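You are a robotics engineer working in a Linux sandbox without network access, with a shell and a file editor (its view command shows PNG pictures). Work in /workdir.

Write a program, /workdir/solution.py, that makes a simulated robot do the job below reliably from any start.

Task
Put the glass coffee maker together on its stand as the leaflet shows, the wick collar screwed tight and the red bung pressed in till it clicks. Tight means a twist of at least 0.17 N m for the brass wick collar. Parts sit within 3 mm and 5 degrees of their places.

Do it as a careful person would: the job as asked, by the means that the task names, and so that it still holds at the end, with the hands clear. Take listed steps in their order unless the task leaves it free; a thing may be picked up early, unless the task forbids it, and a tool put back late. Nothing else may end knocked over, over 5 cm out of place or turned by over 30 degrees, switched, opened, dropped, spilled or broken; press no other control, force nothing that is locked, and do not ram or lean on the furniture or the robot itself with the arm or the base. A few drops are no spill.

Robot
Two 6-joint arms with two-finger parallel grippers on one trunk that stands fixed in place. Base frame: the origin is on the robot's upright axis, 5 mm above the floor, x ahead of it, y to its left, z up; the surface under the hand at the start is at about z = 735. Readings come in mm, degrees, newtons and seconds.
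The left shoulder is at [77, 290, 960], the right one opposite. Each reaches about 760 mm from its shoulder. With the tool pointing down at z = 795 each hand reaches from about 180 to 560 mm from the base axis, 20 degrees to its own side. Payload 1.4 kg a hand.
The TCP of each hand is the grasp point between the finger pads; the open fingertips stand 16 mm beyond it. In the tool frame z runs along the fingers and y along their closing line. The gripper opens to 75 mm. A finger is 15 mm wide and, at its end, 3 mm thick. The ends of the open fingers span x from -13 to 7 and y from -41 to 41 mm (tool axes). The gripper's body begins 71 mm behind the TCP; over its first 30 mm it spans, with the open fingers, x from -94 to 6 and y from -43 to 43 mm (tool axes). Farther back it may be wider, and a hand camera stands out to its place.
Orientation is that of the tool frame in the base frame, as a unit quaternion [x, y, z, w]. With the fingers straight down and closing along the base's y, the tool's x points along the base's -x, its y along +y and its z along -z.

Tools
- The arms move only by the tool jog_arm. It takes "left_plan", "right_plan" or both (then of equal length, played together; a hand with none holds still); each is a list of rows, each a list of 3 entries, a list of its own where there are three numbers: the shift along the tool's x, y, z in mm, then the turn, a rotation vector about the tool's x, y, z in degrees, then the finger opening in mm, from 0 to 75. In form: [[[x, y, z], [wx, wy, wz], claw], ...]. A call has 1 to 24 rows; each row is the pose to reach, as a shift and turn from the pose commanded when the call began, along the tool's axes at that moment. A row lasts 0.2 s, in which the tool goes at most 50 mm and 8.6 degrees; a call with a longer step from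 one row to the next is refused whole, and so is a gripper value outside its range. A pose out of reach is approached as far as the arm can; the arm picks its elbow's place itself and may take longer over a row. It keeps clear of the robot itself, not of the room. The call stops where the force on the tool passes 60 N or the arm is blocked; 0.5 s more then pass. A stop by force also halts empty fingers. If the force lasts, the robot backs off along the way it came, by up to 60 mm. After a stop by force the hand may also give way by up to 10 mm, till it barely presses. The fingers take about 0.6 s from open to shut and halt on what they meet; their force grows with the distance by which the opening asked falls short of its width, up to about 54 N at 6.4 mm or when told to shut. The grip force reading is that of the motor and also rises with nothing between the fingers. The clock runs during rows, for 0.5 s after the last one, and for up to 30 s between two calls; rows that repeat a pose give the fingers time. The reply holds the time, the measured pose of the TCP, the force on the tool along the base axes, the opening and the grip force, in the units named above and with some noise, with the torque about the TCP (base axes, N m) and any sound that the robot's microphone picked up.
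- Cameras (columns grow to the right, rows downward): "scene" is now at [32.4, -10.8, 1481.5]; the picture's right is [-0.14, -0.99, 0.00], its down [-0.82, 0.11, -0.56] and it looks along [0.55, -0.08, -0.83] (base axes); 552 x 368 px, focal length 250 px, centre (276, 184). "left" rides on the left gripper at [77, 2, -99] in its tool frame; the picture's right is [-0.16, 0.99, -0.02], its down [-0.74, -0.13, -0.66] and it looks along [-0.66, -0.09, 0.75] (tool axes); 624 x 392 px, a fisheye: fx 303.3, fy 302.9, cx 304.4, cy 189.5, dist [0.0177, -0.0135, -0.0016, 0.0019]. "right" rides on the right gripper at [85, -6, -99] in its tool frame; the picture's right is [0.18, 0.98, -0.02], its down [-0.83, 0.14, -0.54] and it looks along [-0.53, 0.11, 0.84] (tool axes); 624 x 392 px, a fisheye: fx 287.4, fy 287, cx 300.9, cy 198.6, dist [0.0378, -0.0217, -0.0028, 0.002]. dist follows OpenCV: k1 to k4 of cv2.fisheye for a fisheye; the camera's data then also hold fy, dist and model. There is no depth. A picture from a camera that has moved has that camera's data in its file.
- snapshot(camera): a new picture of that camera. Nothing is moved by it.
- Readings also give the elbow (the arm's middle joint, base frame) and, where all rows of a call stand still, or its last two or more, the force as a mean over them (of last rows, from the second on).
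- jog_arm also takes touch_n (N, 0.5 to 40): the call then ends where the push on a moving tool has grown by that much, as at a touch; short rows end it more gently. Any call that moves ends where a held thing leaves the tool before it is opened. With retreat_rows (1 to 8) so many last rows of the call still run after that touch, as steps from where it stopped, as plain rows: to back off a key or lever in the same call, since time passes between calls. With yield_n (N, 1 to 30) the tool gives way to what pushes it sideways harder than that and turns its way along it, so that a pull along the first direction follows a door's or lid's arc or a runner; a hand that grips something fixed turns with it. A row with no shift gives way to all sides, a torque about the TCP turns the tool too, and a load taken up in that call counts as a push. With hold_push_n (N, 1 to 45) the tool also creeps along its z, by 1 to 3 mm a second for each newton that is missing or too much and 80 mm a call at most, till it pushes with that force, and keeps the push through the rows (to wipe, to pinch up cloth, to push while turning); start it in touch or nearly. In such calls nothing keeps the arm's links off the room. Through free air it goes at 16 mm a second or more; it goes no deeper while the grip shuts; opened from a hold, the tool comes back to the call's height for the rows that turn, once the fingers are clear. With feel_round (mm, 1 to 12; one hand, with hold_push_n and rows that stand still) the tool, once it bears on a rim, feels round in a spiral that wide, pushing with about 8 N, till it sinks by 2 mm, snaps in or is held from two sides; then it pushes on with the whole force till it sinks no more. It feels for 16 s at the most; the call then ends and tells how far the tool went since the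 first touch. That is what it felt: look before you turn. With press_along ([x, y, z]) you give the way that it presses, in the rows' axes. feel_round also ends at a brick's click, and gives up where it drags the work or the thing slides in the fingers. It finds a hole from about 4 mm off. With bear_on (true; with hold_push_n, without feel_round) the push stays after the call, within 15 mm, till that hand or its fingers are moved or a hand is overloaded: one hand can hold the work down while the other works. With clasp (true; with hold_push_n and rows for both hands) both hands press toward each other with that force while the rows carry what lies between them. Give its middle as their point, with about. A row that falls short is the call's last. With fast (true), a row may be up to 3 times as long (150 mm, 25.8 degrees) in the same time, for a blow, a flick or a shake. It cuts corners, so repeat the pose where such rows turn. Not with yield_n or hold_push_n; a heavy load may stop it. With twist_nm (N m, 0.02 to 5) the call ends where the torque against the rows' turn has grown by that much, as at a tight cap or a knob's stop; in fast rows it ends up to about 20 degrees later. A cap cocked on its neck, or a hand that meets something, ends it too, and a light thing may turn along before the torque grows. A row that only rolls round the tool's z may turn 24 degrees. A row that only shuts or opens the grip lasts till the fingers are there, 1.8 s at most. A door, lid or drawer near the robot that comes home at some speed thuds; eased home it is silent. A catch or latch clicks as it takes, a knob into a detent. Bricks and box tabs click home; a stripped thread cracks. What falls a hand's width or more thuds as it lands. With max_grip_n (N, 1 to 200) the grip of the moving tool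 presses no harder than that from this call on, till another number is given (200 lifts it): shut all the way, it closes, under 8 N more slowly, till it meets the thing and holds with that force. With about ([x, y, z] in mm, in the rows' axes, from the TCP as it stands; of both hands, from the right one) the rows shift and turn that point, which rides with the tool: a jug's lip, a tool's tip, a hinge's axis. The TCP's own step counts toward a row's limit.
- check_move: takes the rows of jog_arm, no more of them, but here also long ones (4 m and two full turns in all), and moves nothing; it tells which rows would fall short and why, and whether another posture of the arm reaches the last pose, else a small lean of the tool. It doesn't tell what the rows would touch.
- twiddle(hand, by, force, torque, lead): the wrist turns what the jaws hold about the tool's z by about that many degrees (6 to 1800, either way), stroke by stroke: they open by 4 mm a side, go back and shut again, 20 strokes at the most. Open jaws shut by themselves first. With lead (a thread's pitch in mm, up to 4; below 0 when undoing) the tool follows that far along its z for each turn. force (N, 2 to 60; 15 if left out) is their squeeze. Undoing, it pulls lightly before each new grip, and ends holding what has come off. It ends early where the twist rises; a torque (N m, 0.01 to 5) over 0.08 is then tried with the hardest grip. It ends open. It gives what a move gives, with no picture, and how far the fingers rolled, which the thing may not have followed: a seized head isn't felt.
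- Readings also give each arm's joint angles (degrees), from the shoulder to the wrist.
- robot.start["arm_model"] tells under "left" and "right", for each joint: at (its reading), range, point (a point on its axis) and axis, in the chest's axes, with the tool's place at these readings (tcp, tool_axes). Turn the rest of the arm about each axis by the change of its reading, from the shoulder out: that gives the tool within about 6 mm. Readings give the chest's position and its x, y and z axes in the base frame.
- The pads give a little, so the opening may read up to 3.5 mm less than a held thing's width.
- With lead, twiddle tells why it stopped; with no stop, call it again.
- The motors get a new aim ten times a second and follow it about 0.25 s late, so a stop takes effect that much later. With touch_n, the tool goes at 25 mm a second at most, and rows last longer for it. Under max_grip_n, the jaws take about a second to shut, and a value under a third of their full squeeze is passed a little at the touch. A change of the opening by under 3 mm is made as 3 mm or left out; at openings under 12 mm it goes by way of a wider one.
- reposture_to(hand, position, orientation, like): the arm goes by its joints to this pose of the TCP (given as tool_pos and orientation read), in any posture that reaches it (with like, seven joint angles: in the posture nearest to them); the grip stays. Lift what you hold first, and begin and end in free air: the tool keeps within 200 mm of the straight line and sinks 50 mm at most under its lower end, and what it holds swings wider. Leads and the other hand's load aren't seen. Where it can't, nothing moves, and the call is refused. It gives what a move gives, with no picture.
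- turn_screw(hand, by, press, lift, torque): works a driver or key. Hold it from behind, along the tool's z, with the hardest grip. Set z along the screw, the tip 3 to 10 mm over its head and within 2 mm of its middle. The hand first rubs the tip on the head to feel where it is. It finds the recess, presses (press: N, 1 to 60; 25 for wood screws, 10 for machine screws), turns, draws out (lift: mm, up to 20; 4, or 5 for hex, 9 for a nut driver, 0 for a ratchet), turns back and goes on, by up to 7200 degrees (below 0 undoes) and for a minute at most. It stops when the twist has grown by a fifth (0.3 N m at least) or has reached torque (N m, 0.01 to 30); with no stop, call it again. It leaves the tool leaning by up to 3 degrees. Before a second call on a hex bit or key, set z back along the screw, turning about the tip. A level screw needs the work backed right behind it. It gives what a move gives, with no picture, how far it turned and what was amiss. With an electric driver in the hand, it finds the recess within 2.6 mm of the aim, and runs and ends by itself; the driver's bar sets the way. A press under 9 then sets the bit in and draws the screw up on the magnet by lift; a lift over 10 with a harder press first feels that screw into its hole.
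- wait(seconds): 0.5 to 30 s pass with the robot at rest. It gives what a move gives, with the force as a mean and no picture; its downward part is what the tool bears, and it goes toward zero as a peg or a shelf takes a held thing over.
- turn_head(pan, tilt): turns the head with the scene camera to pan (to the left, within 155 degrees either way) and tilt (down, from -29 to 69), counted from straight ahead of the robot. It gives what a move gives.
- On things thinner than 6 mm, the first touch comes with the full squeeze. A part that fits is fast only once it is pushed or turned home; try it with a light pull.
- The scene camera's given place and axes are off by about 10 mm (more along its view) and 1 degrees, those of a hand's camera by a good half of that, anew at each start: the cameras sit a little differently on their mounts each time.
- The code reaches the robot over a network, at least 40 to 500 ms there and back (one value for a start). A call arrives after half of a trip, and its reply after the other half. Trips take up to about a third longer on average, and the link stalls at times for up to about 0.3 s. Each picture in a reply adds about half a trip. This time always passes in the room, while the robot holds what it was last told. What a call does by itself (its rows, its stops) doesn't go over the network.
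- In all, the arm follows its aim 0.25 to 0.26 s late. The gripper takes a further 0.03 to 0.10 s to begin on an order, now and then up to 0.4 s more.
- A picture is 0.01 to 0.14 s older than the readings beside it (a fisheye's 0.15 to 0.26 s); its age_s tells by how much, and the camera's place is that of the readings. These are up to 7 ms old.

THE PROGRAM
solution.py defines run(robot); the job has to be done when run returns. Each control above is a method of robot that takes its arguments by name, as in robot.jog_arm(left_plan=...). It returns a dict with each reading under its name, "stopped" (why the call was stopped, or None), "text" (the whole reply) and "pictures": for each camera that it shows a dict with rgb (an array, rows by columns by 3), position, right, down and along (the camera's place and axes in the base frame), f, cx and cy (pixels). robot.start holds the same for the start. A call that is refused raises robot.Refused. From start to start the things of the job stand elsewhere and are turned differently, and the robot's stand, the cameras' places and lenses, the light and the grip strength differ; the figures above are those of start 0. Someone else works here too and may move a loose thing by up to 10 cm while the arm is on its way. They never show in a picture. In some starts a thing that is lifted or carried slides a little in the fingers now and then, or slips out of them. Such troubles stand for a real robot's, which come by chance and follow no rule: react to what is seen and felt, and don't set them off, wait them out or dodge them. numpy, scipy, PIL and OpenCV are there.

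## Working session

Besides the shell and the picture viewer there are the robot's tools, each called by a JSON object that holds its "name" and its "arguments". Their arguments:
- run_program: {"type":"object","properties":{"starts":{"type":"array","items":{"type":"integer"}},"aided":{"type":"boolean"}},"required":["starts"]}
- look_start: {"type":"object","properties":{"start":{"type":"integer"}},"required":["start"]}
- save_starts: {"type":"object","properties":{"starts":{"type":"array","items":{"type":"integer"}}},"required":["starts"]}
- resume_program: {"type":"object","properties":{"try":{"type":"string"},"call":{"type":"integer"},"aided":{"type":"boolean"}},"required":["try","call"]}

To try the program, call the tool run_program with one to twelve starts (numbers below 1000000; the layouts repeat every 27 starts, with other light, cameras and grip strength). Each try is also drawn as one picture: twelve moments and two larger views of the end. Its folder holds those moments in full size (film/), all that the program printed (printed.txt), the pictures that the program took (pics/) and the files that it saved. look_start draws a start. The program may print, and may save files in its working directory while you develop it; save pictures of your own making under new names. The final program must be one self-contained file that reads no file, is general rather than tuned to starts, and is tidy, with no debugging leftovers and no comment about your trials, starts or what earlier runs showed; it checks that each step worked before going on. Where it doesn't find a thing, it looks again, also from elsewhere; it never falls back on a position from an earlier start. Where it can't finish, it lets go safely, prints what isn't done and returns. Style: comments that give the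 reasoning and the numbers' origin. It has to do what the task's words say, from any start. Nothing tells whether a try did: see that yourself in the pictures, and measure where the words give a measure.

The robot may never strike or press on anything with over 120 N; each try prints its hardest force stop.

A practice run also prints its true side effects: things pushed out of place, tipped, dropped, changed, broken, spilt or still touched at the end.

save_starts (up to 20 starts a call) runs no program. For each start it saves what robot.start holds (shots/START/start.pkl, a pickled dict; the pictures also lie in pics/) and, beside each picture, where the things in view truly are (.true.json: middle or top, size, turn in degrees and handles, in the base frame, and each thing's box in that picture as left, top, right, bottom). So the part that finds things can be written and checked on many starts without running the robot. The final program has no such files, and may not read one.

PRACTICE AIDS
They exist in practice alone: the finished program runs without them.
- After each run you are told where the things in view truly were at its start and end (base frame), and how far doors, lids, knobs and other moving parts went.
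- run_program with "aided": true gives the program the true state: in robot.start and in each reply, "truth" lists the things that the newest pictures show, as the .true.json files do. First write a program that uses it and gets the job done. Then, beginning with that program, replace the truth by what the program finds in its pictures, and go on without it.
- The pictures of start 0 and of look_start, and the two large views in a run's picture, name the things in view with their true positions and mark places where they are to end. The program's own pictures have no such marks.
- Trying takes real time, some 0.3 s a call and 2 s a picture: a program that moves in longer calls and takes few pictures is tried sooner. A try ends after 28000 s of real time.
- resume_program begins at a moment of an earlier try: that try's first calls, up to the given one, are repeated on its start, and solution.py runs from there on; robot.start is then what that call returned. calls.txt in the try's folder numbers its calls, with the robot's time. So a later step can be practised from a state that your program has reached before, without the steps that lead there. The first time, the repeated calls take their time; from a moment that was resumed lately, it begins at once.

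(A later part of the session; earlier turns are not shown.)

```bash
cd /workdir && cat src/50_fit.py src/60_world.py
```

```text
# ---------------------------------------------------- fitting shapes to edges

# Brightness and two colour differences of the smoothed picture; colour counts for more, because
# shading and reflections change it less.
CHANNELS = np.array([[0.33, 0.34, 0.33], [1.0, -1.0, 0.0], [0.5, 0.5, -1.0]], np.float32)
FAINT_EDGE = 0.012    # change per pixel in these channels that stands clear of the cameras' grain


def visible_edges(view, shape, T, others=()):
    """The shape's edge points that the view can see at pose T, with their tangents (shape's axes)."""
    eye = apply(inverse(T), view.T[:3, 3])
    points, tangents = shape.edges(eye, max(1.0, np.linalg.norm(eye - [0, 0, shape.height / 2]) / 130))
    seen = view.sees(apply(T, points))
    points, tangents = points[seen], tangents[seen]
    sight = points[:, None] + np.r_[1.5:40:1.5, 40:200:4][:, None] * unit(eye - points)[:, None]
    seen = shape.distance(sight).min(1, initial=1) > -0.45
    sight = apply(T, sight)
    for other, place in others:
        seen &= other.distance(apply(inverse(place), sight)).min(1, initial=1) > 0.3
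    hand = OTHER[view.name]
    seen &= ~in_gripper(apply(inverse(view.hands[hand]), sight), view.widths[hand], 1.5).any(1)
    centres, radii = arm_balls(view.models[hand], *view.arms[hand][:2])
    centres, rays = apply(inverse(T), centres) - eye, points - eye
    share = np.clip(rays @ centres.T / (rays ** 2).sum(1, keepdims=True), 0, 1)
    seen &= (np.linalg.norm(share[..., None] * rays[:, None] - centres, axis=-1) > radii).all(1)
    return points[seen], tangents[seen]


def edge_profiles(view, points, tangents, reach):
    """Edge strength across each point, in half pixels out to the reach, and how the point's
    distance across its edge changes per mm that it moves (base axes)."""
    q = apply(inverse(view.T), points)
    J = view.lens.jacobian(q) @ view.T[:3, :3].T
    along = unit((J @ tangents[..., None])[..., 0])
    across = along[:, ::-1] * [1, -1]
    line = view.lens.project(q)[:, None] + np.arange(-reach - 0.5, reach + 0.6, 0.5)[:, None] * across[:, None]
    colour = sum(sample(view.smooth, line + k * along[:, None]) for k in (-1, 0, 1)) @ CHANNELS.T / 3
    return np.linalg.norm(colour[:, 2:] - colour[:, :-2], axis=-1), (across[:, None] @ J)[:, 0]


def moved(T, step, pivot):
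    """T after a shift and a turn about a point, both in its own axes."""
    R = turn(step[3:])
    return T @ pose(step[:3] + pivot - R @ pivot, R)


Fit = namedtuple("Fit", "T share count")    # a pose, the share of the edge points found in place, the number in view


def fit_shape(shape, start, spread, sightings, pivot=(0, 0, 0)):
    """Fit a pose to the edges in one or more views.

    spread is how far the start may be off: shifts and turns (about pivot) in the shape's axes, zero
    for what is known. A sighting is (view, frame, others): the pose is sought in that frame, such
    as the hand that holds the part, and others are the (shape, pose) pairs that may hide it.
    """
    pivot, spread = np.asarray(pivot, float), np.maximum(np.asarray(spread, float), 1e-4)
    random = np.random.default_rng(0)

    def measure(state, edges, reach):
        profiles, rows = [], []
        for (view, frame, _), (points, tangents) in zip(sightings, edges):
            if len(points):
                T = frame @ moved(start, state, pivot)
                strength, gradient = edge_profiles(view, apply(T, points), tangents @ T[:3, :3].T, reach)
                gradient = gradient @ (frame @ start)[:3, :3]
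                profiles.append(strength)
                rows.append(np.c_[gradient, np.radians(np.cross((points - pivot) @ turn(state[3:]).T, gradient))])
        return np.vstack(profiles), np.vstack(rows)

    def find_edges(state):
        edges = [visible_edges(view, shape, frame @ moved(start, state, pivot), others) for view, frame, others in sightings]
        return edges if sum(len(points) for points, _ in edges) >= 12 else None

    state = np.zeros(6)
    # Search: score a cloud of poses by the edges that they would lie on, and narrow it round the best.
    for scale in (1.0, 0.4):
        edges = find_edges(state)
        if edges is None:
            return Fit(start, 0.0, 0)
        reach = 40 if scale == 1 else 20
        profiles, J = measure(state, edges, reach)
        if len(J) > 500:
            chosen = random.choice(len(J), 500, replace=False)
            profiles, J = profiles[chosen], J[chosen]
        ridges = np.maximum(profiles - 0.7 * ndimage.uniform_filter1d(profiles, 9), 0)
        ridges = ridges / (ridges + FAINT_EDGE)
        cloud = random.normal(size=(2500, 6)) * spread * scale
        cloud[0] = 0
        for blur, jitter in ((3.0, 0.3), (2.0, 0.15), (1.2, 0.07), (0.8, 0.03), (0.8, 0.0)):
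            index = np.clip(2 * (cloud @ J.T + reach) + 0.5, 0, 4 * reach).astype(int)
            score = ndimage.gaussian_filter1d(ridges, blur)[np.arange(len(J)), index].mean(1)
            best = cloud[np.argsort(0.002 * (((state + cloud) / spread) ** 2).sum(1) - score)[:40]]
            cloud = np.vstack([best, np.repeat(best, 15, 0) + random.normal(size=(600, 6)) * spread * scale * jitter])
        state = state + best[0]
    # Polish: least squares on the nearest edges, with strays weighted down.
    edges = find_edges(state) or edges
    for tolerance in (1.0, 0.7, 0.5, 0.5):
        profiles, J = measure(state, edges, 2)
        place, height = peak(profiles)
        miss = 0.5 * place - 2
        found = (np.abs(miss) < 1.6) & (height > FAINT_EDGE)
        weight = found * height / (height + 3 * FAINT_EDGE) / (1 + (miss / tolerance) ** 2) ** 2
        information = J.T @ (J * weight[:, None]) + np.diag(spread ** -2)
        state = state + np.linalg.solve(information, J.T @ (weight * miss) - state / spread ** 2)
    fitting = found & (np.abs(miss) < 0.8)
    return Fit(moved(start, state, pivot), float(fitting.mean()), len(fitting))


# --------------------------------------------------------- room and planning

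class Trouble(Exception):
    """A step that did not work out."""


STRAY = 100.0    # how far someone else may move a loose thing


@lru_cache(maxsize=None)
def gripper_points(width):
    """Points over the fingers and the gripper's body (tool axes)."""
    points = []
    for z in (14.2, 10, 5, 0, -6, -13.5, -21, -30, -38, -47, -57, -66):
        far = np.interp(z, *FINGER_FAR_EDGE)
        for x in np.linspace(far, 6, int((6 - far) / 9) + 2):
            for y in (np.interp(z, *FINGER_SPLAY), np.interp(z, *FINGER_THICKNESS)):
                points += [(x, width / 2 + y, z), (x, -width / 2 - y, z)]
    body = np.stack(np.meshgrid(np.linspace(-94, 6, 9), np.linspace(-44, 44, 8), [-71, -86, -101]), -1).reshape(-1, 3)
    on_surface = (body[:, 2] == -71) | (np.abs(body[:, 1]) == 44) | (np.abs(body[:, 0] + 44) == 50)
    return np.vstack([points, body[on_surface]])


@lru_cache(maxsize=None)
def gripper_tree(width):
    return cKDTree(gripper_points(width))


def arm_balls(model, T, pivots):
    """Balls (centres, radii) round the camera, its bracket, the wrist and the forearm, sized from pictures."""
    camera = model.camera()
    housing = apply(camera, [0, 0, -10])
    hand = [housing] + [(x, housing[1] * x / 70, -110) for x in (15, 30, 45, 60)] + [(-44, 0, -125), (-44, 0, -160)]
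    forearm = np.linspace(pivots[3], pivots[2], 6)
    # The fifth joint's motor stands out 50 mm from its pivot, away from where the wrist's axes cross.
    wrist = [(pivots[3] + pivots[4]) / 2, pivots[4] + 25 * unit(pivots[4] - apply(T, [-44, 0, -166]))]
    return np.vstack([apply(T, hand), wrist, forearm]), np.array([16] + [8] * 4 + [38] * 4 + [48] * 6)


class World:
    """Where things are believed to be."""

    def __init__(self):
        # Until the table has been seen, everything below this height counts as taken: the tallest
        # part, the funnel in its rack, stands 207 mm above a table at about 735.
        self.table = 960.0
        self.top = None        # which plots are the table's free top
        self.places = {}       # pose of each part that is not in a hand
        self.loose = set()     # the parts that stand free on the table
        self.slots = {}        # the poses of the funnel and the rod in their rack
        self.fixtures = []     # (shape, pose) of the rack, which only has to be kept clear of
        self.clutter = None    # points seen on other things, such as the leaflet

    def in_rack(self, name):
        return name in self.slots and name in self.places and np.linalg.norm((self.places[name] - self.slots[name])[:2, 3]) < 15

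    def obstacles(self, ignore=()):
        return [(SHAPES[name], T) for name, T in self.places.items() if name not in ignore] + self.fixtures

    def clearance(self, points, radii=0.0, ignore=(), wary=False):
        """Least distance from these balls to anything but the things named; if wary, also to
        wherever a loose part may have been moved."""
        # The trunk and the shoulders, as large as check_move shows the robot to take them.
        room = np.minimum(box_distance(points, [0, 0, 0], [175, 400, 850]), box_distance(np.abs(points), [60, 300, 0], [70, 70, 990], 70))
        if "table" not in ignore:
            room = np.minimum(room, points[:, 2] - self.table)
        if self.clutter is not None:    # a thing may reach 30 mm beyond the features on it
            room = np.minimum(room, self.clutter.query(points, distance_upper_bound=150)[0] - 30)
        for name in self.loose if wary else ():
            aside = np.hypot(*(points - self.places[name][:3, 3])[:, :2].T) - SHAPES[name].radius - STRAY
            room = np.minimum(room, np.maximum(aside, points[:, 2] - self.table - SHAPES[name].height))
        least = (room - radii).min()
        for shape, T in self.obstacles(ignore):
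            local = apply(inverse(T), points)
            rough = np.maximum(np.hypot(local[:, 0], local[:, 1]) - shape.radius, local[:, 2] - shape.height) - radii
            near = rough < least
            if near.any():
                least = min(least, (shape.distance(local[near]) - np.broadcast_to(radii, near.shape)[near]).min())
        return float(least)
```

```bash
cd /workdir && cat src/70_rig.py
```

```text
# ------------------------------------------------------------------- moving

OPEN = 75.0
ROWS = 24       # the most that a call takes
MARGIN = 22.0   # kept from things on the way: fast moves trail and cut corners by up to 15 mm
GUARD = 18.0    # the robot stops an arm about this far short of the other
# From how the joints trail their aims, in free air and when bearing on the table: the springs
# (80 and 10 N m a radian, here per degree) and the degrees that friction holds each joint back.
STIFFNESS = np.radians([80, 80, 80, 10, 10, 10])
FRICTION = np.array([0.11, 0.2, 0.13, 0.19, 0.16, 0.14])
# A fading tremor of the aims leaves each joint where it would be without friction. With these
# signs the joints' swings all but cancel at the tool.
TREMOR = FRICTION * [1, 1, -1, 1, 1, -1]


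class Dropped(Trouble):
    def __init__(self, name, hand):
        super().__init__(f"the {name} slipped out of the {hand} hand")
        self.name, self.hand = name, hand


class Rig:
    """The robot as calibrated: where its hands truly are, and how to bring them somewhere."""

    def __init__(self, robot, world):
        self.robot, self.world, self.reply = robot, world, robot.start
        self.models = {hand: ArmModel(robot.start, hand) for hand in HANDS}
        self.motors = {hand: self.models[hand].read_joints(robot.start) for hand in HANDS}
        self.aim = dict(self.motors)
        self.aim_unsure = dict.fromkeys(HANDS, False)
        # Per joint: the backlash taken up, and what the aim is ahead for friction and for the load.
        self.play, self.drag, self.bias = ({hand: np.zeros(6) for hand in HANDS} for _ in range(3))
        self.opening = dict.fromkeys(HANDS, OPEN)    # as last ordered
        self.loads = {}                              # per hand, the held part's name and pose in the tool frame
        self.span = {}                               # per hand, the opening that was read on that part
        self.barred = {hand: [] for hand in HANDS}   # postures in which the robot would not go on
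        self.heard = ""

    def call(self, name, **arguments):
        self.reply = getattr(self.robot, name)(**arguments)
        for hand in HANDS:
            motors = self.models[hand].read_joints(self.reply)
            self.play[hand] = np.clip(self.play[hand] + motors - self.motors[hand], -BACKLASH, BACKLASH)
            self.motors[hand] = motors
        self.heard += f" {self.reply.get('heard') or ''}"
        return self.reply

    def joints(self, hand):
        return self.motors[hand] - self.play[hand]

    def tool(self, hand):
        return self.models[hand].true_chain(self.joints(hand))[0]

    def held(self, hand):
        """Pose of the part in the hand."""
        return self.tool(hand) @ self.loads[hand][1]

    def width(self, hand):
        return self.reply[hand + "_width"]

    def look(self, hand):
        self.call("wait", seconds=0.5)    # a picture is up to 0.26 s old, so the arm must have been still
        picture, model = self.robot.snapshot(camera=hand)["pictures"][hand], self.models[hand]
        # The camera's place is given more finely than the joints' angles.
        self.motors[hand] = model.invert(camera_pose(picture) @ inverse(model.mount), self.motors[hand])
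        return View(hand, picture, self.models, {h: self.joints(h) for h in HANDS}, {h: self.width(h) for h in HANDS}, self.loads)

    # ---- what is free

    def solve(self, hand, T, guess=None, slack=3.0):
        """Motor angles for a true pose that keep off the joints' limits, or None."""
        model = self.models[hand]
        if guess is None:
            # Elbow up, arm turned toward the target, wrist rolled to the hand's heading.
            azimuth = bearing(T[:3, 3] - model.base)
            guess = [azimuth * model.axes[0][2], 35, 95, 0, 90, np.clip(wrap(hand_yaw(T) - azimuth), -100, 100)]
        joints = model.solve(T, guess)
        return joints if joints is not None and model.slack(joints) >= slack else None

    def clearance(self, hand, joints, width=None, touching=(), wary=False, bare=False):
        """Least distance of the arm and, unless bare, its load from the room and the other arm.

        The fingers and the load may come as near as they like to the things named in touching.
        """
        T, pivots, _ = self.models[hand].true_chain(joints)
        points = gripper_points(round(self.width(hand) if width is None else width))
        fingers, body = points[points[:, 2] > -70], points[points[:, 2] <= -70]
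        if hand in self.loads and not bare:
            name, grip = self.loads[hand]
            fingers = np.vstack([fingers, apply(grip, SHAPES[name].surface)])
        centres, radii = arm_balls(self.models[hand], T, pivots)
        groups = ((apply(T, fingers), 0.0, touching), (np.vstack([centres, apply(T, body)]), np.r_[radii, np.zeros(len(body))], ()))
        gaps = [self.arm_gap(OTHER[hand], points, radii) - GUARD for points, radii, _ in groups if OTHER[hand] not in touching]
        gaps += [4 * np.abs(joints - barred).max() - 10 for barred in self.barred[hand]]    # free again from 8 degrees off
        return min(gaps + [self.world.clearance(*group, wary) for group in groups])

    def arm_gap(self, hand, points, radii):
        """Least distance from some balls to an arm and to what it holds."""
        T, pivots, _ = self.models[hand].true_chain(self.motors[hand])
        centres, sizes = arm_balls(self.models[hand], T, pivots)
        gaps = (np.linalg.norm(points[:, None] - centres, axis=-1) - sizes).min(1)
        gaps = np.minimum(gaps, gripper_tree(round(self.width(hand))).query(apply(inverse(T), points), distance_upper_bound=200)[0] - 3)
        if hand in self.loads:
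            name, grip = self.loads[hand]
            gaps = np.minimum(gaps, SHAPES[name].distance(apply(inverse(T @ grip), points)))
        return float((gaps - radii).min())

    def route(self, hand, goal):
        """Postures that lead to the goal: straight if that is free, else over and behind things."""
        start, model = self.motors[hand], self.models[hand]
        ends = np.array([model.true_chain(joints)[0][:3, 3] for joints in (start, goal)])
        tight = np.array([self.clearance(hand, joints) for joints in (start, goal)])
        tight = tight - 0.3 * np.abs(tight) - 1

        def is_free(first, last, wary=False):
            # The margin asked for grows with the distance from the ends, where it may be tight.
            sweep = np.abs(np.radians(last - first)) @ [700, 700, 500, 300, 220, 130]    # mm that any point moves at most
            share = 0.0
            while share < 1:
                joints = first + share * (last - first)
                room = self.clearance(hand, joints, wary=wary)
                if room < min(MARGIN, *(tight + 0.15 * np.linalg.norm(ends - model.true_chain(joints)[0][:3, 3], axis=1))):
                    return False
                share += np.clip(room - MARGIN / 2, 8.0, 80.0) / max(sweep, 1e-6)
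            return True

        def detours(joints):
            T = model.true_chain(joints)[0]
            back = unit((model.base - T[:3, 3]) * [1, 1, 0])
            for up, behind in ((50, 0), (0, 60), (70, 60), (130, 20), (0, 150), (130, 110), (220, 40), (220, 140), (320, 80), (320, 200)):
                via = self.solve(hand, shifted(T, up * UP + behind * back), joints)
                if via is not None and is_free(joints, via):
                    yield via

        if is_free(start, goal, wary=np.linalg.norm(ends[1] - ends[0]) > 40):
            return [goal]
        ways = [[a, b, goal] for a, b in product([start, *detours(start)], [goal, *detours(goal)])]
        ways.sort(key=lambda way: np.abs(np.diff([start] + way, axis=0))[:, :4].sum())
        way = next((way for wary in (True, False) for way in ways if is_free(way[0], way[1], wary)), None)
        return way or self.explore(model, start, goal, is_free)

    @staticmethod
    def explore(model, start, goal, is_free):
        """A way out of a tight corner: trees of random free steps grow from both ends till they see each other."""
        random, trees = np.random.default_rng(0), ([[start]], [[goal]])
        for n in range(600):
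            tree, other = trees[n % 2], trees[1 - n % 2]
            target = tree[0][0] + random.normal(size=6) * [30, 25, 30, 30, 30, 20]
            branch = min(tree, key=lambda branch: np.linalg.norm(branch[-1] - target))
            joints = branch[-1] + 25 * unit(target - branch[-1])
            if model.slack(joints) > 3 and is_free(joints, branch[-1]):
                tree.append(branch + [joints])
                partner = min(other, key=lambda branch: np.linalg.norm(branch[-1] - joints))
                if is_free(joints, partner[-1]):
                    return (tree[-1] + partner[::-1])[::(-1) ** n][1:]
        return None

    # ---- moves

    def jog(self, hand, aims, **options):
        """Send postures as rows; False if the robot stopped. Rows count from the last aim, so that is kept track of."""
        model = self.models[hand]
        for first in range(0, len(aims), ROWS):
            origin, batch = inverse(model.chain(self.aim[hand])[0]), aims[first:first + ROWS]
            steps = [origin @ model.chain(aim)[0] for aim in batch]
            rows = [[T[:3, 3].tolist(), turn_of(T[:3, :3]).tolist(), self.opening[hand]] for T in steps]
            reply = self.call("jog_arm", **{hand + "_plan": rows}, **options)
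            stopped = reply["stopped"] or any("out of reach" in key for key in reply)
            # After a stop the robot has put its aim about where the arm is.
            self.aim[hand] = self.motors[hand] if stopped else batch[-1]
            self.aim_unsure[hand] |= bool(stopped)
            self.feel_loads()
            if stopped:
                return False
        return True

    def feel_loads(self):
        for hand in list(self.loads):
            if self.width(hand) < self.span[hand] - 5:
                name, grip = self.loads.pop(hand)
                self.world.places[name], self.bias[hand] = self.tool(hand) @ grip, np.zeros(6)
                raise Dropped(name, hand)

    def sweep(self, hand, aims, pace):
        """Rows through these aims at so many mm each (a fifth as many degrees), easing in and out if fast."""
        marks = np.vstack([aims[:1]] + [np.linspace(a, b, int(np.abs(b - a).max() / 3) + 2)[1:] for a, b in zip(aims[:-1], aims[1:])])
        poses = [self.models[hand].chain(mark)[0] for mark in marks]
        length = np.cumsum([0] + [max(distance, 5 * angle, 1e-6) for distance, angle in map(apart, poses[:-1], poses[1:])])
        weights = np.ones(int(length[-1] / pace) + 1)
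        if pace > 12 and length[-1] > 12:
            weights = np.r_[0.4, weights, 0.4]
        along = np.cumsum(weights) / weights.sum() * length[-1]
        return list(np.stack([np.interp(along, length, angles) for angles in marks.T], 1))

    def lead(self, hand, postures):
        """Aims that bring the motors to these postures: each joint's is ahead by what its friction takes."""
        aims, last = [], self.motors[hand]
        for posture in postures:
            self.drag[hand] = np.where(np.abs(posture - last) > 0.05, FRICTION * np.sign(posture - last), self.drag[hand])
            aims.append(posture + self.bias[hand] + self.drag[hand])
            last = posture
        return aims

    def adapt(self, hand):
        """In free air, what the arm is still off its aim comes from its load: allow for it from now on."""
        if self.aim_unsure[hand]:
            self.aim[hand], self.aim_unsure[hand] = self.motors[hand] + self.bias[hand] + self.drag[hand], False
        model = self.models[hand]
        lag = model.chain(self.motors[hand])[0][:3, 3] - model.chain(self.aim[hand] - self.drag[hand])[0][:3, 3]
        if lag[2] > 9 or np.hypot(*lag[:2]) > 14 - 0.7 * min(lag[2], 0):    # no part's weight does that
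            self.relax(hand)
            raise Trouble(f"the {hand} hand has met something")
        # Every move ends some 0.15 degrees off by chance, so a small surprise counts for little.
        surprise = self.aim[hand] - self.motors[hand] - self.drag[hand] - self.bias[hand]
        self.bias[hand] = self.bias[hand] + np.clip(np.abs(surprise).max(), 0.35, 0.9) * surprise

    def relax(self, hand):
        """Put the aim where the arm is: a load then rests on its support, and the hand stays put when it lets go."""
        self.bias[hand], self.drag[hand] = np.zeros(6), np.zeros(6)
        self.jog(hand, self.sweep(hand, np.array([self.aim[hand], self.motors[hand]]), 6))

    def travel(self, hand, goal):
        """Bring the arm to a posture by a free way."""
        way = None if goal is None else self.route(hand, goal)
        if way is None:
            raise Trouble(f"no free way for the {hand} arm")
        for postures in (way, [goal]):    # once more if the load has turned out to be other than allowed for
            aims, pace = [self.aim[hand]] + self.lead(hand, postures), 24 if hand in self.loads else 38
            if not self.jog(hand, [row for leg in zip(aims[:-1], aims[1:]) for row in self.sweep(hand, np.array(leg), pace)]):
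                break
            self.adapt(hand)
            if np.abs(self.motors[hand] - goal).max() < 4:
                return
        self.barred[hand].append(self.motors[hand])
        raise Trouble(f"the {hand} arm did not get through")

    def follow(self, hand, poses, pace, force=(0, 0, 0), point=(0, 0, 0), **options):
        """Go through true poses while bearing with a force at a point of the tool frame.

        The joints are springs of very unlike stiffness, so an aim straight beyond the point would
        push askew. Each joint's aim is instead ahead by just the torque that the force asks of it.
        """
        postures, torques = [self.motors[hand]], []
        for target in poses:
            joints = self.solve(hand, target, postures[-1], slack=-3)
            if joints is None:
                raise Trouble(f"out of the {hand} arm's reach")
            T, pivots, axes = self.models[hand].true_chain(joints)
            postures.append(joints + self.play[hand])
            torques.append(np.cross(axes, apply(T, point) - pivots) @ force / 1000)
        aims = np.array(self.lead(hand, postures[1:])) + np.array(torques) / STIFFNESS
        return self.jog(hand, self.sweep(hand, np.vstack([self.aim[hand], aims]), pace), **options)

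    def move(self, hand, target, pace=10.0, free=True):
        """Go straight to a true pose; free says that nothing is touched there."""
        start = self.tool(hand)
        distance, angle = apart(start, target)
        count = int(max(distance / 10, angle / 5)) + 1
        if not self.follow(hand, [between(start, target, (n + 1) / count) for n in range(count)], pace):
            raise Trouble(f"the {hand} hand was stopped")
        if free:
            self.adapt(hand)

    def lift(self, hand, target):
        """Raise the held part to a pose of the tool, pulling along its axis with just the force that it takes.

        A wrist that is left to sag under that force drags the part along, or jams it in its seat.
        """
        start, point = self.tool(hand), apply(self.loads[hand][1], SHAPES[self.loads[hand][0]].height / 2 * UP)
        height, risen, short, force = max(target[2, 3] - start[2, 3], 4), 0.0, np.inf, 0.0
        for _ in range(40):
            goal = min(risen + (4 if short > 2.5 else 20), height)
            self.follow(hand, [between(start, target, goal / height)], 5, force * UP, point)
            risen = self.tool(hand)[2, 3] - start[2, 3]
            if risen > height - 3:
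                return self.adapt(hand)
            short = goal - risen
            force = min(force + np.clip(short / 5, -1, 1), 20)    # the arm gives about 5 mm a newton
        self.relax(hand)
        raise Trouble(f"the {self.loads[hand][0]} does not come up")

    def ease(self, hand, target, rows=2):
        """A move of some millimetres, spread over so many rows, and freed of friction by the tremor."""
        joints = self.solve(hand, target, self.motors[hand], slack=-3)
        if joints is None:
            raise Trouble(f"out of the {hand} arm's reach")
        row = np.arange(1, rows + 6)[:, None]
        share, swing = np.minimum(row / rows, 1), (-1) ** row * np.interp(row, [1, rows + 4, rows + 5], [2.2, 0.8, 0])
        self.jog(hand, list((1 - share) * self.aim[hand] + share * (joints + self.bias[hand]) + swing * TREMOR))
        self.drag[hand], self.play[hand] = np.zeros(6), np.zeros(6)

    def settle(self, hand, target, tolerance=1.2, point=(0, 0, 0)):
        """Bring a point of the tool frame to its place in free air; each try lands within about a millimetre."""
        for attempt in range(6):
            miss = np.linalg.norm((apply(self.tool(hand), point) - apply(target, point)) * [1, 1, 0.6])
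            if miss < tolerance * (1 + 0.15 * attempt):
                return
            if miss > 8:
                self.move(hand, target, pace=6)
            else:
                self.ease(hand, target)
                self.adapt(hand)

    def back_off(self, hand):
        """Get clear of things: a load straight up, an empty hand back along its fingers."""
        for _ in range(7 if hand in self.loads else 3):
            T = self.tool(hand)
            T = shifted(T, 20 * (UP if hand in self.loads else -T[:3, 2]))
            if self.clearance(hand, self.motors[hand], touching=HANDS) > 15 or self.solve(hand, T, self.motors[hand]) is None:
                return
            self.move(hand, T, pace=5, free=False)

    def grip(self, hand, opening, **options):
        """Order an opening, wait for the fingers and return the width that they reach."""
        self.opening[hand] = float(opening)
        self.jog(hand, [self.aim[hand]] * 4, **options)
        return self.width(hand)
```

```bash
cd /workdir && cat src/80_sight.py
```

```text
# ------------------------------------------------------------------ looking

# The left hand's poses (x, y, z, yaw, pitch; mirrored for the right) from which the table is first
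# seen. They stay above everything, and vary every joint so that its offset shows.
SURVEY = [(300, 470, 1030, -35, 20), (250, 330, 1030, -5, 5), (400, 380, 1030, -35, 20), (380, 300, 1090, -30, 60),
          (330, 230, 1120, -10, 30), (500, 200, 1040, -25, 35), (520, 50, 1070, 10, 55), (400, 100, 1030, 15, 20),
          (330, 0, 1040, -65, 20), (270, 130, 1030, -20, 10), (260, 220, 1030, 25, 12)]
REST = (250, 450, 1020, -10, 25)                 # out of the other arm's way, off the table
LOADED_REST = (400, 400, 1040, 0)                # the same for a hand whose pitch is set by its load
TABLE_HEIGHTS = np.arange(708, 765, 3)           # 735, give or take the robot's stand and the calibration
# The rack, measured from pictures: the height of each part's foot in it, its posts' radius and
# height, and their distance.
RACK_FOOT = {"funnel": 15.0, "rod": 17.0}
RACK_POSTS = {"funnel": cylinder(15, 114), "rod": cylinder(12, 45)}
RACK_BOARD, RACK_SPAN = cylinder(40, 17), 90.0
CLEAR_SIGHT = unit([-0.33, 0.0, 0.94])    # the middle of what a hand's camera sees past its fingertips (tool axes)
HAND_ROOM = 110.0                         # the gripper's body and its camera reach this far from the fingertips
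GOOD_SHARE, ENOUGH_EDGES = 0.33, 25       # a part in place shows half of its edges or more, a bare table a tenth
SURE_SHARE = 0.45                         # the best of many wrong guesses comes to about 0.3


def is_good(fit):
    return fit.share >= GOOD_SHARE and fit.count >= ENOUGH_EDGES


def merit(fit):
    return fit.share * min(fit.count, 100)


def hand_pose(hand, x, y, z, yaw, pitch):
    return pose([x, y * SIDE[hand], z], hand_axes(yaw * SIDE[hand], pitch))


def middle(name, T):
    return apply(T, [0, 0, SHAPES[name].height / 2])


def nearest_views(views, point, count):
    seeing = [view for view in views if view.sees(point[None])[0]]
    return sorted(seeing, key=lambda view: np.linalg.norm(view.T[:3, 3] - point))[:count]


class Sight:
    """Finding the parts, and measuring them with the hands' cameras."""

    def __init__(self, rig):
        self.rig, self.world = rig, rig.world
        self.tours = 0

    def sighting(self, view, name, frame=BASE):
        held = [(SHAPES[part], view.hands[hand] @ grip) for hand, (part, grip) in view.loads.items() if part != name]
        through = ["funnel"] if name == "rod" else []    # the rod shows well through the glass
        return view, frame, self.world.obstacles([name] + through) + held

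    def fit(self, name, start, spread, views):
        return fit_shape(SHAPES[name], start, spread, [self.sighting(view, name) for view in views], middle(name, BASE))

    def rest(self, hand):
        """Bring a hand out of the way; what it holds stays upright."""
        rig = self.rig
        place = (*LOADED_REST, np.clip(grip_pitch(rig.loads[hand][1]), 0, 90)) if hand in rig.loads else REST
        target = hand_pose(hand, *place)
        if apart(rig.tool(hand), target)[0] > 30:
            rig.travel(hand, rig.solve(hand, target))

    def step_back(self):
        for hand in HANDS:
            self.rest(hand)

    def visit(self, hand, joints):
        """The view from a posture, in a list that is empty if the arm cannot get there."""
        if joints is None or self.rig.clearance(hand, joints) < 10:
            return []
        try:
            self.rig.travel(hand, joints)
        except Dropped:
            raise
        except Trouble:
            return []
        return [self.rig.look(hand)]

    # ---- the first look

    def tour(self):
        """Views from all the survey's poses, one arm after the other; each new tour varies them a little."""
        views = []
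        places = SURVEY + min(self.tours, 1) * np.random.default_rng(self.tours).normal(size=np.shape(SURVEY)) * [15, 15, 4, 6, 5]
        self.tours += 1
        self.step_back()
        for hand in (hand for hand in HANDS if hand not in self.rig.loads):
            for place in places:
                views += self.visit(hand, self.rig.solve(hand, hand_pose(hand, *place), slack=0))
            self.rest(hand)
        return views

    def survey(self):
        rig = self.rig
        for hand in HANDS:
            start = rig.tool(hand)[:3, 3]
            rig.move(hand, pose([*start[:2], max(start[2], 1020)], hand_axes(0, 20)), pace=25)
        views = self.tour()
        try:
            self.find_parts(views, self.calibrate(views))
        except Trouble:
            self.world.places = {}    # none of it can be trusted
            raise

    def calibrate(self, views):
        """Returns the points of the room that were seen."""
        models = self.rig.models
        mounts = {hand: fit_mount(models[hand], [view for view in views if view.name == hand]) for hand in HANDS}
        for hand in HANDS:
            models[hand].error[CAMERA] = mounts[hand][0]
        for view in views:
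            view.place()
            view.mask_gripper()
        points, sightings = adjust_bundle(models, views, mounts)
        if min(sightings.values()) < 150 or min(mount[2] for mount in mounts.values()) < 0.6:
            raise Trouble("the cameras could not be calibrated")
        return points

    def find_parts(self, views, points):
        world, maps = self.world, EdgeMaps(views, *TABLE_AREA)
        # A part also answers to another's circles, but less well than that one does itself.
        found, names = {}, [name for name in MARKS if name != "lamp"]
        peaks = [(*peak, name) for name in names for peak in maps.peaks(name, TABLE_HEIGHTS, 4)]
        for score, place, name in sorted(peaks, key=lambda peak: -peak[0]):
            if score > 0.25 and name not in found and all(np.linalg.norm(place - other) > 40 for other in found.values()):
                found[name] = place
        if not {"stand", "funnel"} <= set(found):
            raise Trouble("cannot find the stand and the rack")
        found["funnel"][2] += RACK_FOOT["funnel"]
        world.places = {name: pose(place) for name, place in found.items()}

        def best_of(name, starts, spread):
            fits = [self.fit(name, T, spread, nearest_views(views, middle(name, T), 5)) for T in starts]
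            world.places[name] = max(fits, key=merit).T

        def refine(rise):
            for name, T in list(world.places.items()):
                fit = self.fit(name, T, [2, 2, rise, 0, 0, 2 * (name == "stand")], nearest_views(views, middle(name, T), 10))
                world.places[name] = fit.T
                if not is_good(fit):
                    del world.places[name]
                    if name in ("stand", *RACK_POSTS):
                        raise Trouble(f"cannot find the {name}")

        best_of("stand", [spun(world.places["stand"], yaw) for yaw in range(0, 360, 15)], [1, 1, 1.5, 0, 0, 6])
        best_of("rod", [pose(found["funnel"] + RACK_SPAN * heading(yaw)) for yaw in range(0, 360, 10)], [6, 6, 2, 0, 0, 0])
        refine(3)
        points = apply(self.level(), points)
        for view in views:
            view.place()
        refine(0.3)
        self.map_room(views, points)
        for name in sorted(set(names) - set(world.places)):    # it may lie on another face
            fit = self.find_fallen(name, views)
            if not is_good(fit):
                raise Trouble(f"cannot find the {name}")
            world.places[name] = fit.T
        world.loose = set(world.places) - set(RACK_POSTS)

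    def map_room(self, views, points):
        """Note the rack, the table's free top and what else stands there."""
        world = self.world
        world.slots = {name: world.places[name] for name in RACK_POSTS}
        feet = {name: np.r_[world.places[name][:2, 3], world.table] for name in RACK_POSTS}
        world.fixtures = [(RACK_POSTS[name], pose(foot)) for name, foot in feet.items()]
        world.fixtures += [(RACK_BOARD, pose(foot)) for foot in np.linspace(*feet.values(), 3)]
        covered = cover(views, world.table, np.abs(PLOTS[..., 0] - 450) < 150, world.obstacles()) > 0.4
        world.top = ~ndimage.binary_dilation(ndimage.binary_opening(covered, np.ones((3, 3))), iterations=2)
        # What else stands on the table shows as features in company; a lone one is a false match.
        points = points[(points[:, 2] > world.table + 60) & (np.abs(points[:, :2]).max(1) < 950)]
        points = points[[min(world.clearance(point[None]), *(self.rig.arm_gap(hand, point[None], 40) for hand in HANDS)) > 25
                         for point in points]]
        points = points[cKDTree(points).query(points, 4)[0][:, 3] < 50]
        world.clutter = cKDTree(points) if len(points) else None

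    def level(self):
        """The features leave a common tilt of both arms open; the parts' feet, on a level table, settle it."""
        world = self.world
        feet = np.array([T[:3, 3] - RACK_FOOT.get(name, 0) * UP for name, T in world.places.items()])
        centre = feet.mean(0)
        slope = np.linalg.lstsq(feet[:, :2] - centre[:2], feet[:, 2] - centre[2], rcond=None)[0]
        R = turn(np.degrees([-slope[1], slope[0], 0]))
        change = pose(centre - R @ centre, R)
        for model in self.rig.models.values():
            footing = change @ model.footing()
            model.error[FOOTING] = np.r_[apply(footing, model.points[0]) - model.points[0], turn_of(footing[:3, :3])[:2]]
        world.table = centre[2]
        for name, T in world.places.items():
            world.places[name] = pose([*T[:2, 3], world.table + RACK_FOOT.get(name, 0)], T[:3, :3])
        return change

    # ---- keeping track

    def viewpoints(self, hand, points, count, pitches, distances, through):
        """Postures in which the hand's camera sees the points, and from sides that together tell their depth."""
        rig, model, centre = self.rig, self.rig.models[hand], points[0]
        other, radial, found = OTHER[hand], bearing(centre - model.base), []
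        for yaw, pitch in product(range(-75, 76, 15), pitches):
            R = hand_axes(radial + yaw, pitch)
            for distance in distances:
                eye = centre - distance * R @ CLEAR_SIGHT
                joints = rig.solve(hand, pose(eye - R @ model.camera()[:3, 3], R), slack=5)
                if joints is None or rig.clearance(hand, joints, OPEN, wary=True) < MARGIN + 8:
                    continue
                lines = np.linspace(points, np.broadcast_to(eye, np.shape(points)), 30)[3:].reshape(-1, 3)
                if (rig.arm_gap(other, lines[len(lines) // 4:], 0.0) > 8
                        and self.world.clearance(lines, 0.0, ("table", *through)) > 8):
                    across = np.eye(3) - np.outer(R @ CLEAR_SIGHT, R @ CLEAR_SIGHT)
                    found.append((joints, (across + 0.02 * np.eye(3)) / distance ** 2))
                    break

        def blur(chosen):
            return np.trace(np.linalg.inv(sum(found[n][1] for n in chosen)))

        chosen = list(min(combinations(range(len(found)), min(count, len(found), 2)), key=blur)) if found else []
        while len(chosen) < min(count, len(found)):
            chosen.append(min(set(range(len(found))) - set(chosen), key=lambda n: blur(chosen + [n])))
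        return [found[n][0] for n in chosen]

    def watch(self, hand, points, count=2, pitches=(25, 40, 55, 68), distances=(190, 225, 265, 320), through=()):
        """Views of some points by a hand, aimed at the first of them if the hand is empty."""
        if hand in self.rig.loads:
            return [self.rig.look(hand)]
        if self.rig.opening[hand] != OPEN:
            self.rig.grip(hand, OPEN)
        views = []
        for _ in range(2):    # a posture that the robot refuses is not chosen again
            postures = self.viewpoints(hand, points, count, pitches, distances, through)
            postures.sort(key=lambda joints: np.abs(joints - self.rig.motors[hand])[:3].sum())
            views += [view for joints in postures for view in self.visit(hand, joints)]
            if len(views) >= len(postures):
                break
        return views

    def refit(self, name, views):
        """Fit a part near where it is believed to be."""
        T = self.world.places[name]
        tilt = 3.0 if lean(T) > 5 else 0.0 if name in self.world.loose or name == "stand" else 1.0
        return self.fit(name, T, [2.5, 2.5, max(1.5, tilt), tilt, tilt, 1.0 * (name == "stand")], views)

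    def confirm(self, name, views):
        """Whether the views show the part about where it is believed to be; if so its place is refined."""
        fit = self.refit(name, views)
        if is_good(fit):
            self.world.places[name] = fit.T
        return is_good(fit)

    def watcher(self, point):
        """The empty hand that is nearest to a point."""
        return min(HANDS, key=lambda hand: (hand in self.rig.loads, np.linalg.norm(point - self.rig.models[hand].base)))

    def check(self, name, hand=None):
        """Make sure of a part's place in new views. False if it had moved."""
        was = self.world.places[name]
        views = self.watch(hand or self.watcher(was[:3, 3]), [middle(name, was)], through=(name, "funnel", "globe"))
        if not self.confirm(name, views):
            askew = self.fit(name, was, [6, 6, 4, 8, 8, 0], views)
            if was[2, 3] > self.world.table + 8 and is_good(askew) and askew.share > SURE_SHARE:
                self.world.places[name] = askew.T
            else:
                self.search(name)
        return apart(was, self.world.places[name])[0] < 10

    def review(self, hand, point, but=None):
        """Before a hand goes down to a point: check the things that may have been moved into its way. False if one had."""
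        rig, world, posture = self.rig, self.world, self.rig.motors[hand]
        near = [name for name in sorted(world.loose - {but}) if point[2] - 60 < world.table + SHAPES[name].height
                and np.linalg.norm((world.places[name][:3, 3] - point)[:2]) < STRAY + SHAPES[name].radius + HAND_ROOM]
        views = [rig.look(hand), rig.look(OTHER[hand])] if near else []
        for name in near:
            # What is out of both cameras' sight is worth a look of its own only if it is tall enough to be upset.
            fit = self.refit(name, views)
            if not is_good(fit) and (fit.count >= ENOUGH_EDGES or SHAPES[name].height > 60) and not self.check(name, OTHER[hand]):
                return False
        self.rest(OTHER[hand])
        if np.abs(rig.motors[hand] - posture).max() > 2:
            rig.travel(hand, posture)
        return True

    def refresh(self):
        """Step back and check everything that someone may have moved."""
        self.step_back()
        views = [self.rig.look(hand) for hand in HANDS]
        for name in sorted(self.world.loose | {"stand"} & set(self.world.places)):
            if not is_good(self.refit(name, views)):
                self.check(name)
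                self.step_back()

    def search(self, name):
        """Look for a part that is no longer where it was: round that place first, then everywhere."""
        world, shape, was = self.world, SHAPES[name], self.world.places[name]
        last = np.r_[was[:2, 3], world.table]
        # Until it is found, all the room where it may be is kept clear of.
        world.fixtures.append((cylinder(STRAY + shape.radius, shape.height), pose(last)))
        try:
            for hand in HANDS:
                self.rise(hand, world.table + shape.height + 60)
            self.rest(OTHER[self.watcher(last)])
            views = self.watch(self.watcher(last), [last + 140 * UP], 4, (5, 15, 25), (200, 260), tuple(world.places))
        finally:
            world.fixtures.pop()
        world.loose |= {name} - {"stand"}
        for area in ((last[:2] - 170, last[:2] + 170), TABLE_AREA):
            views += self.tour() if area is TABLE_AREA else []
            fit = self.pick_out(name, views, area)
            if fit.share < 0.6 and RESTS[name]:    # a part on its head has many of its edges where an upright one would
                fit = max(fit, self.find_fallen(name, views), key=merit)
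            if is_good(fit) and fit.share > SURE_SHARE:
                break
        world.places[name] = was
        if not is_good(fit):
            raise Trouble(f"cannot find the {name} again")
        carried = set(world.places) - world.loose - {part for part in world.slots if world.in_rack(part)} if name == "stand" else set()
        for part in carried | {name}:
            world.places[part] = fit.T @ inverse(was) @ world.places[part]

    def pick_out(self, name, views, area):
        """The best fit of a part that stands somewhere in an area of the table."""
        world, fits = self.world, [Fit(BASE, 0.0, 0)]
        yaws = bearing(world.places[name][:3, 0]) + (np.arange(-45, 46, 15) if name == "stand" else np.zeros(1))
        for score, place in EdgeMaps(views, *area).peaks(name, [world.table], 5) if views and name in MARKS else ():
            others = [other for other in world.loose - {name} if apart(world.places[other], pose(place))[0] < 25]
            if score > 0.2 and not others:
                near = nearest_views(views, middle(name, pose(place)), 6)
                fits += [self.fit(name, spun(pose(place), yaw), [2, 2, 1.5, 0, 0, 6 * (name == "stand")], near) for yaw in yaws]
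        return max(fits, key=merit)

    def find_fallen(self, name, views):
        """The best fit of a part, in any way that it can lie, where something unknown covers the table."""
        world, fits = self.world, [Fit(BASE, 0.0, 0)]
        gaps = ndimage.label(~world.top)[0]
        area = world.top | (np.bincount(gaps.ravel())[gaps] < (100 / PLOT) ** 2)    # so small a gap may be the part itself
        covered = area & (cover(views, world.table, world.top, world.obstacles([name])) > 0.6)
        patches, count = ndimage.label(ndimage.binary_opening(covered, np.ones((2, 2))))
        for patch in sorted((PLOTS[patches == n + 1] for n in range(count)), key=len)[:-4:-1]:
            spot = patch.mean(0) + world.table * UP
            if len(patch) > 12 and max(fits, key=merit).share < SURE_SHARE:
                world.places[name] = resting(name, spot, RESTS[name][0])
                near = self.watch(self.watcher(spot), [spot + 15 * UP], 3, (10, 25, 40, 55), through=(name,))
                near += nearest_views(views, spot, 4 - len(near))
                for tilt in RESTS[name]:
                    # The spread, in the part's own axes, is wide only along the table.
                    level, lies = 2 + 7 * np.abs(heading(tilt)), 0 < tilt < 180
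                    spread = [level[0], 9, level[1], 7 * lies, 2 * lies, 0]
                    fits += [self.fit(name, resting(name, spot, tilt, yaw), spread, near) for yaw in range(0, 360, 20 if lies else 360)]
                world.places[name] = max(fits, key=merit).T
                fits.append(self.refit(name, near))
        return max(fits, key=merit)

    def rise(self, hand, height):
        """Lift a hand that is lower than this, drawing it in as far as its reach asks."""
        rig, T = self.rig, self.rig.tool(hand)
        back = unit((rig.models[hand].base - T[:3, 3]) * [1, 1, 0])
        targets = [shifted(T, (height - T[2, 3]) * UP + behind * back) for behind in (0, 30, 60, 100)]
        target = next((target for target in targets if rig.solve(hand, target, rig.motors[hand]) is not None), None)
        if T[2, 3] < height and target is not None:
            rig.move(hand, target, pace=15)

    def measure_grip(self, hand):
        """Measure the held part in the hand's own picture: it can slide along the pads and swivel between them."""
        name, grip = self.rig.loads[hand]
        view, pivot = self.rig.look(hand), apply(inverse(grip), [0, 0, 5])
        fits = [fit_shape(SHAPES[name], grip, spread, [self.sighting(view, name, view.hands[hand])], pivot)
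                for spread in ([1, 0.4, 1, 0.4, 1, 0], [4, 0.4, 4, 0.5, 7, 0])]
        fit = fits[1] if fits[1].share > fits[0].share + 0.05 else fits[0]
        if is_good(fit):
            self.rig.loads[hand] = name, fit.T
        return is_good(fit)

    def relate(self, name, start, spread, host, level, views, pivot=(0, 0, 0)):
        """Fit a part in views that also show the top of another, which they are first lined up on.

        What is wrong with a camera's pose moves both parts alike in its picture, and drops out.
        """
        sightings, place = [], self.world.places[host]
        for view in views:
            _, _, others = self.sighting(view, host)
            anchor = fit_shape(Upper(SHAPES[host], level), place, [3, 3, 3, 0, 0, 0], [(view, BASE, others)])
            if is_good(anchor):
                sightings.append(self.sighting(view, name, anchor.T @ inverse(place)))
        return fit_shape(SHAPES[name], start, spread, sightings, pivot) if sightings else Fit(start, 0.0, 0)
```

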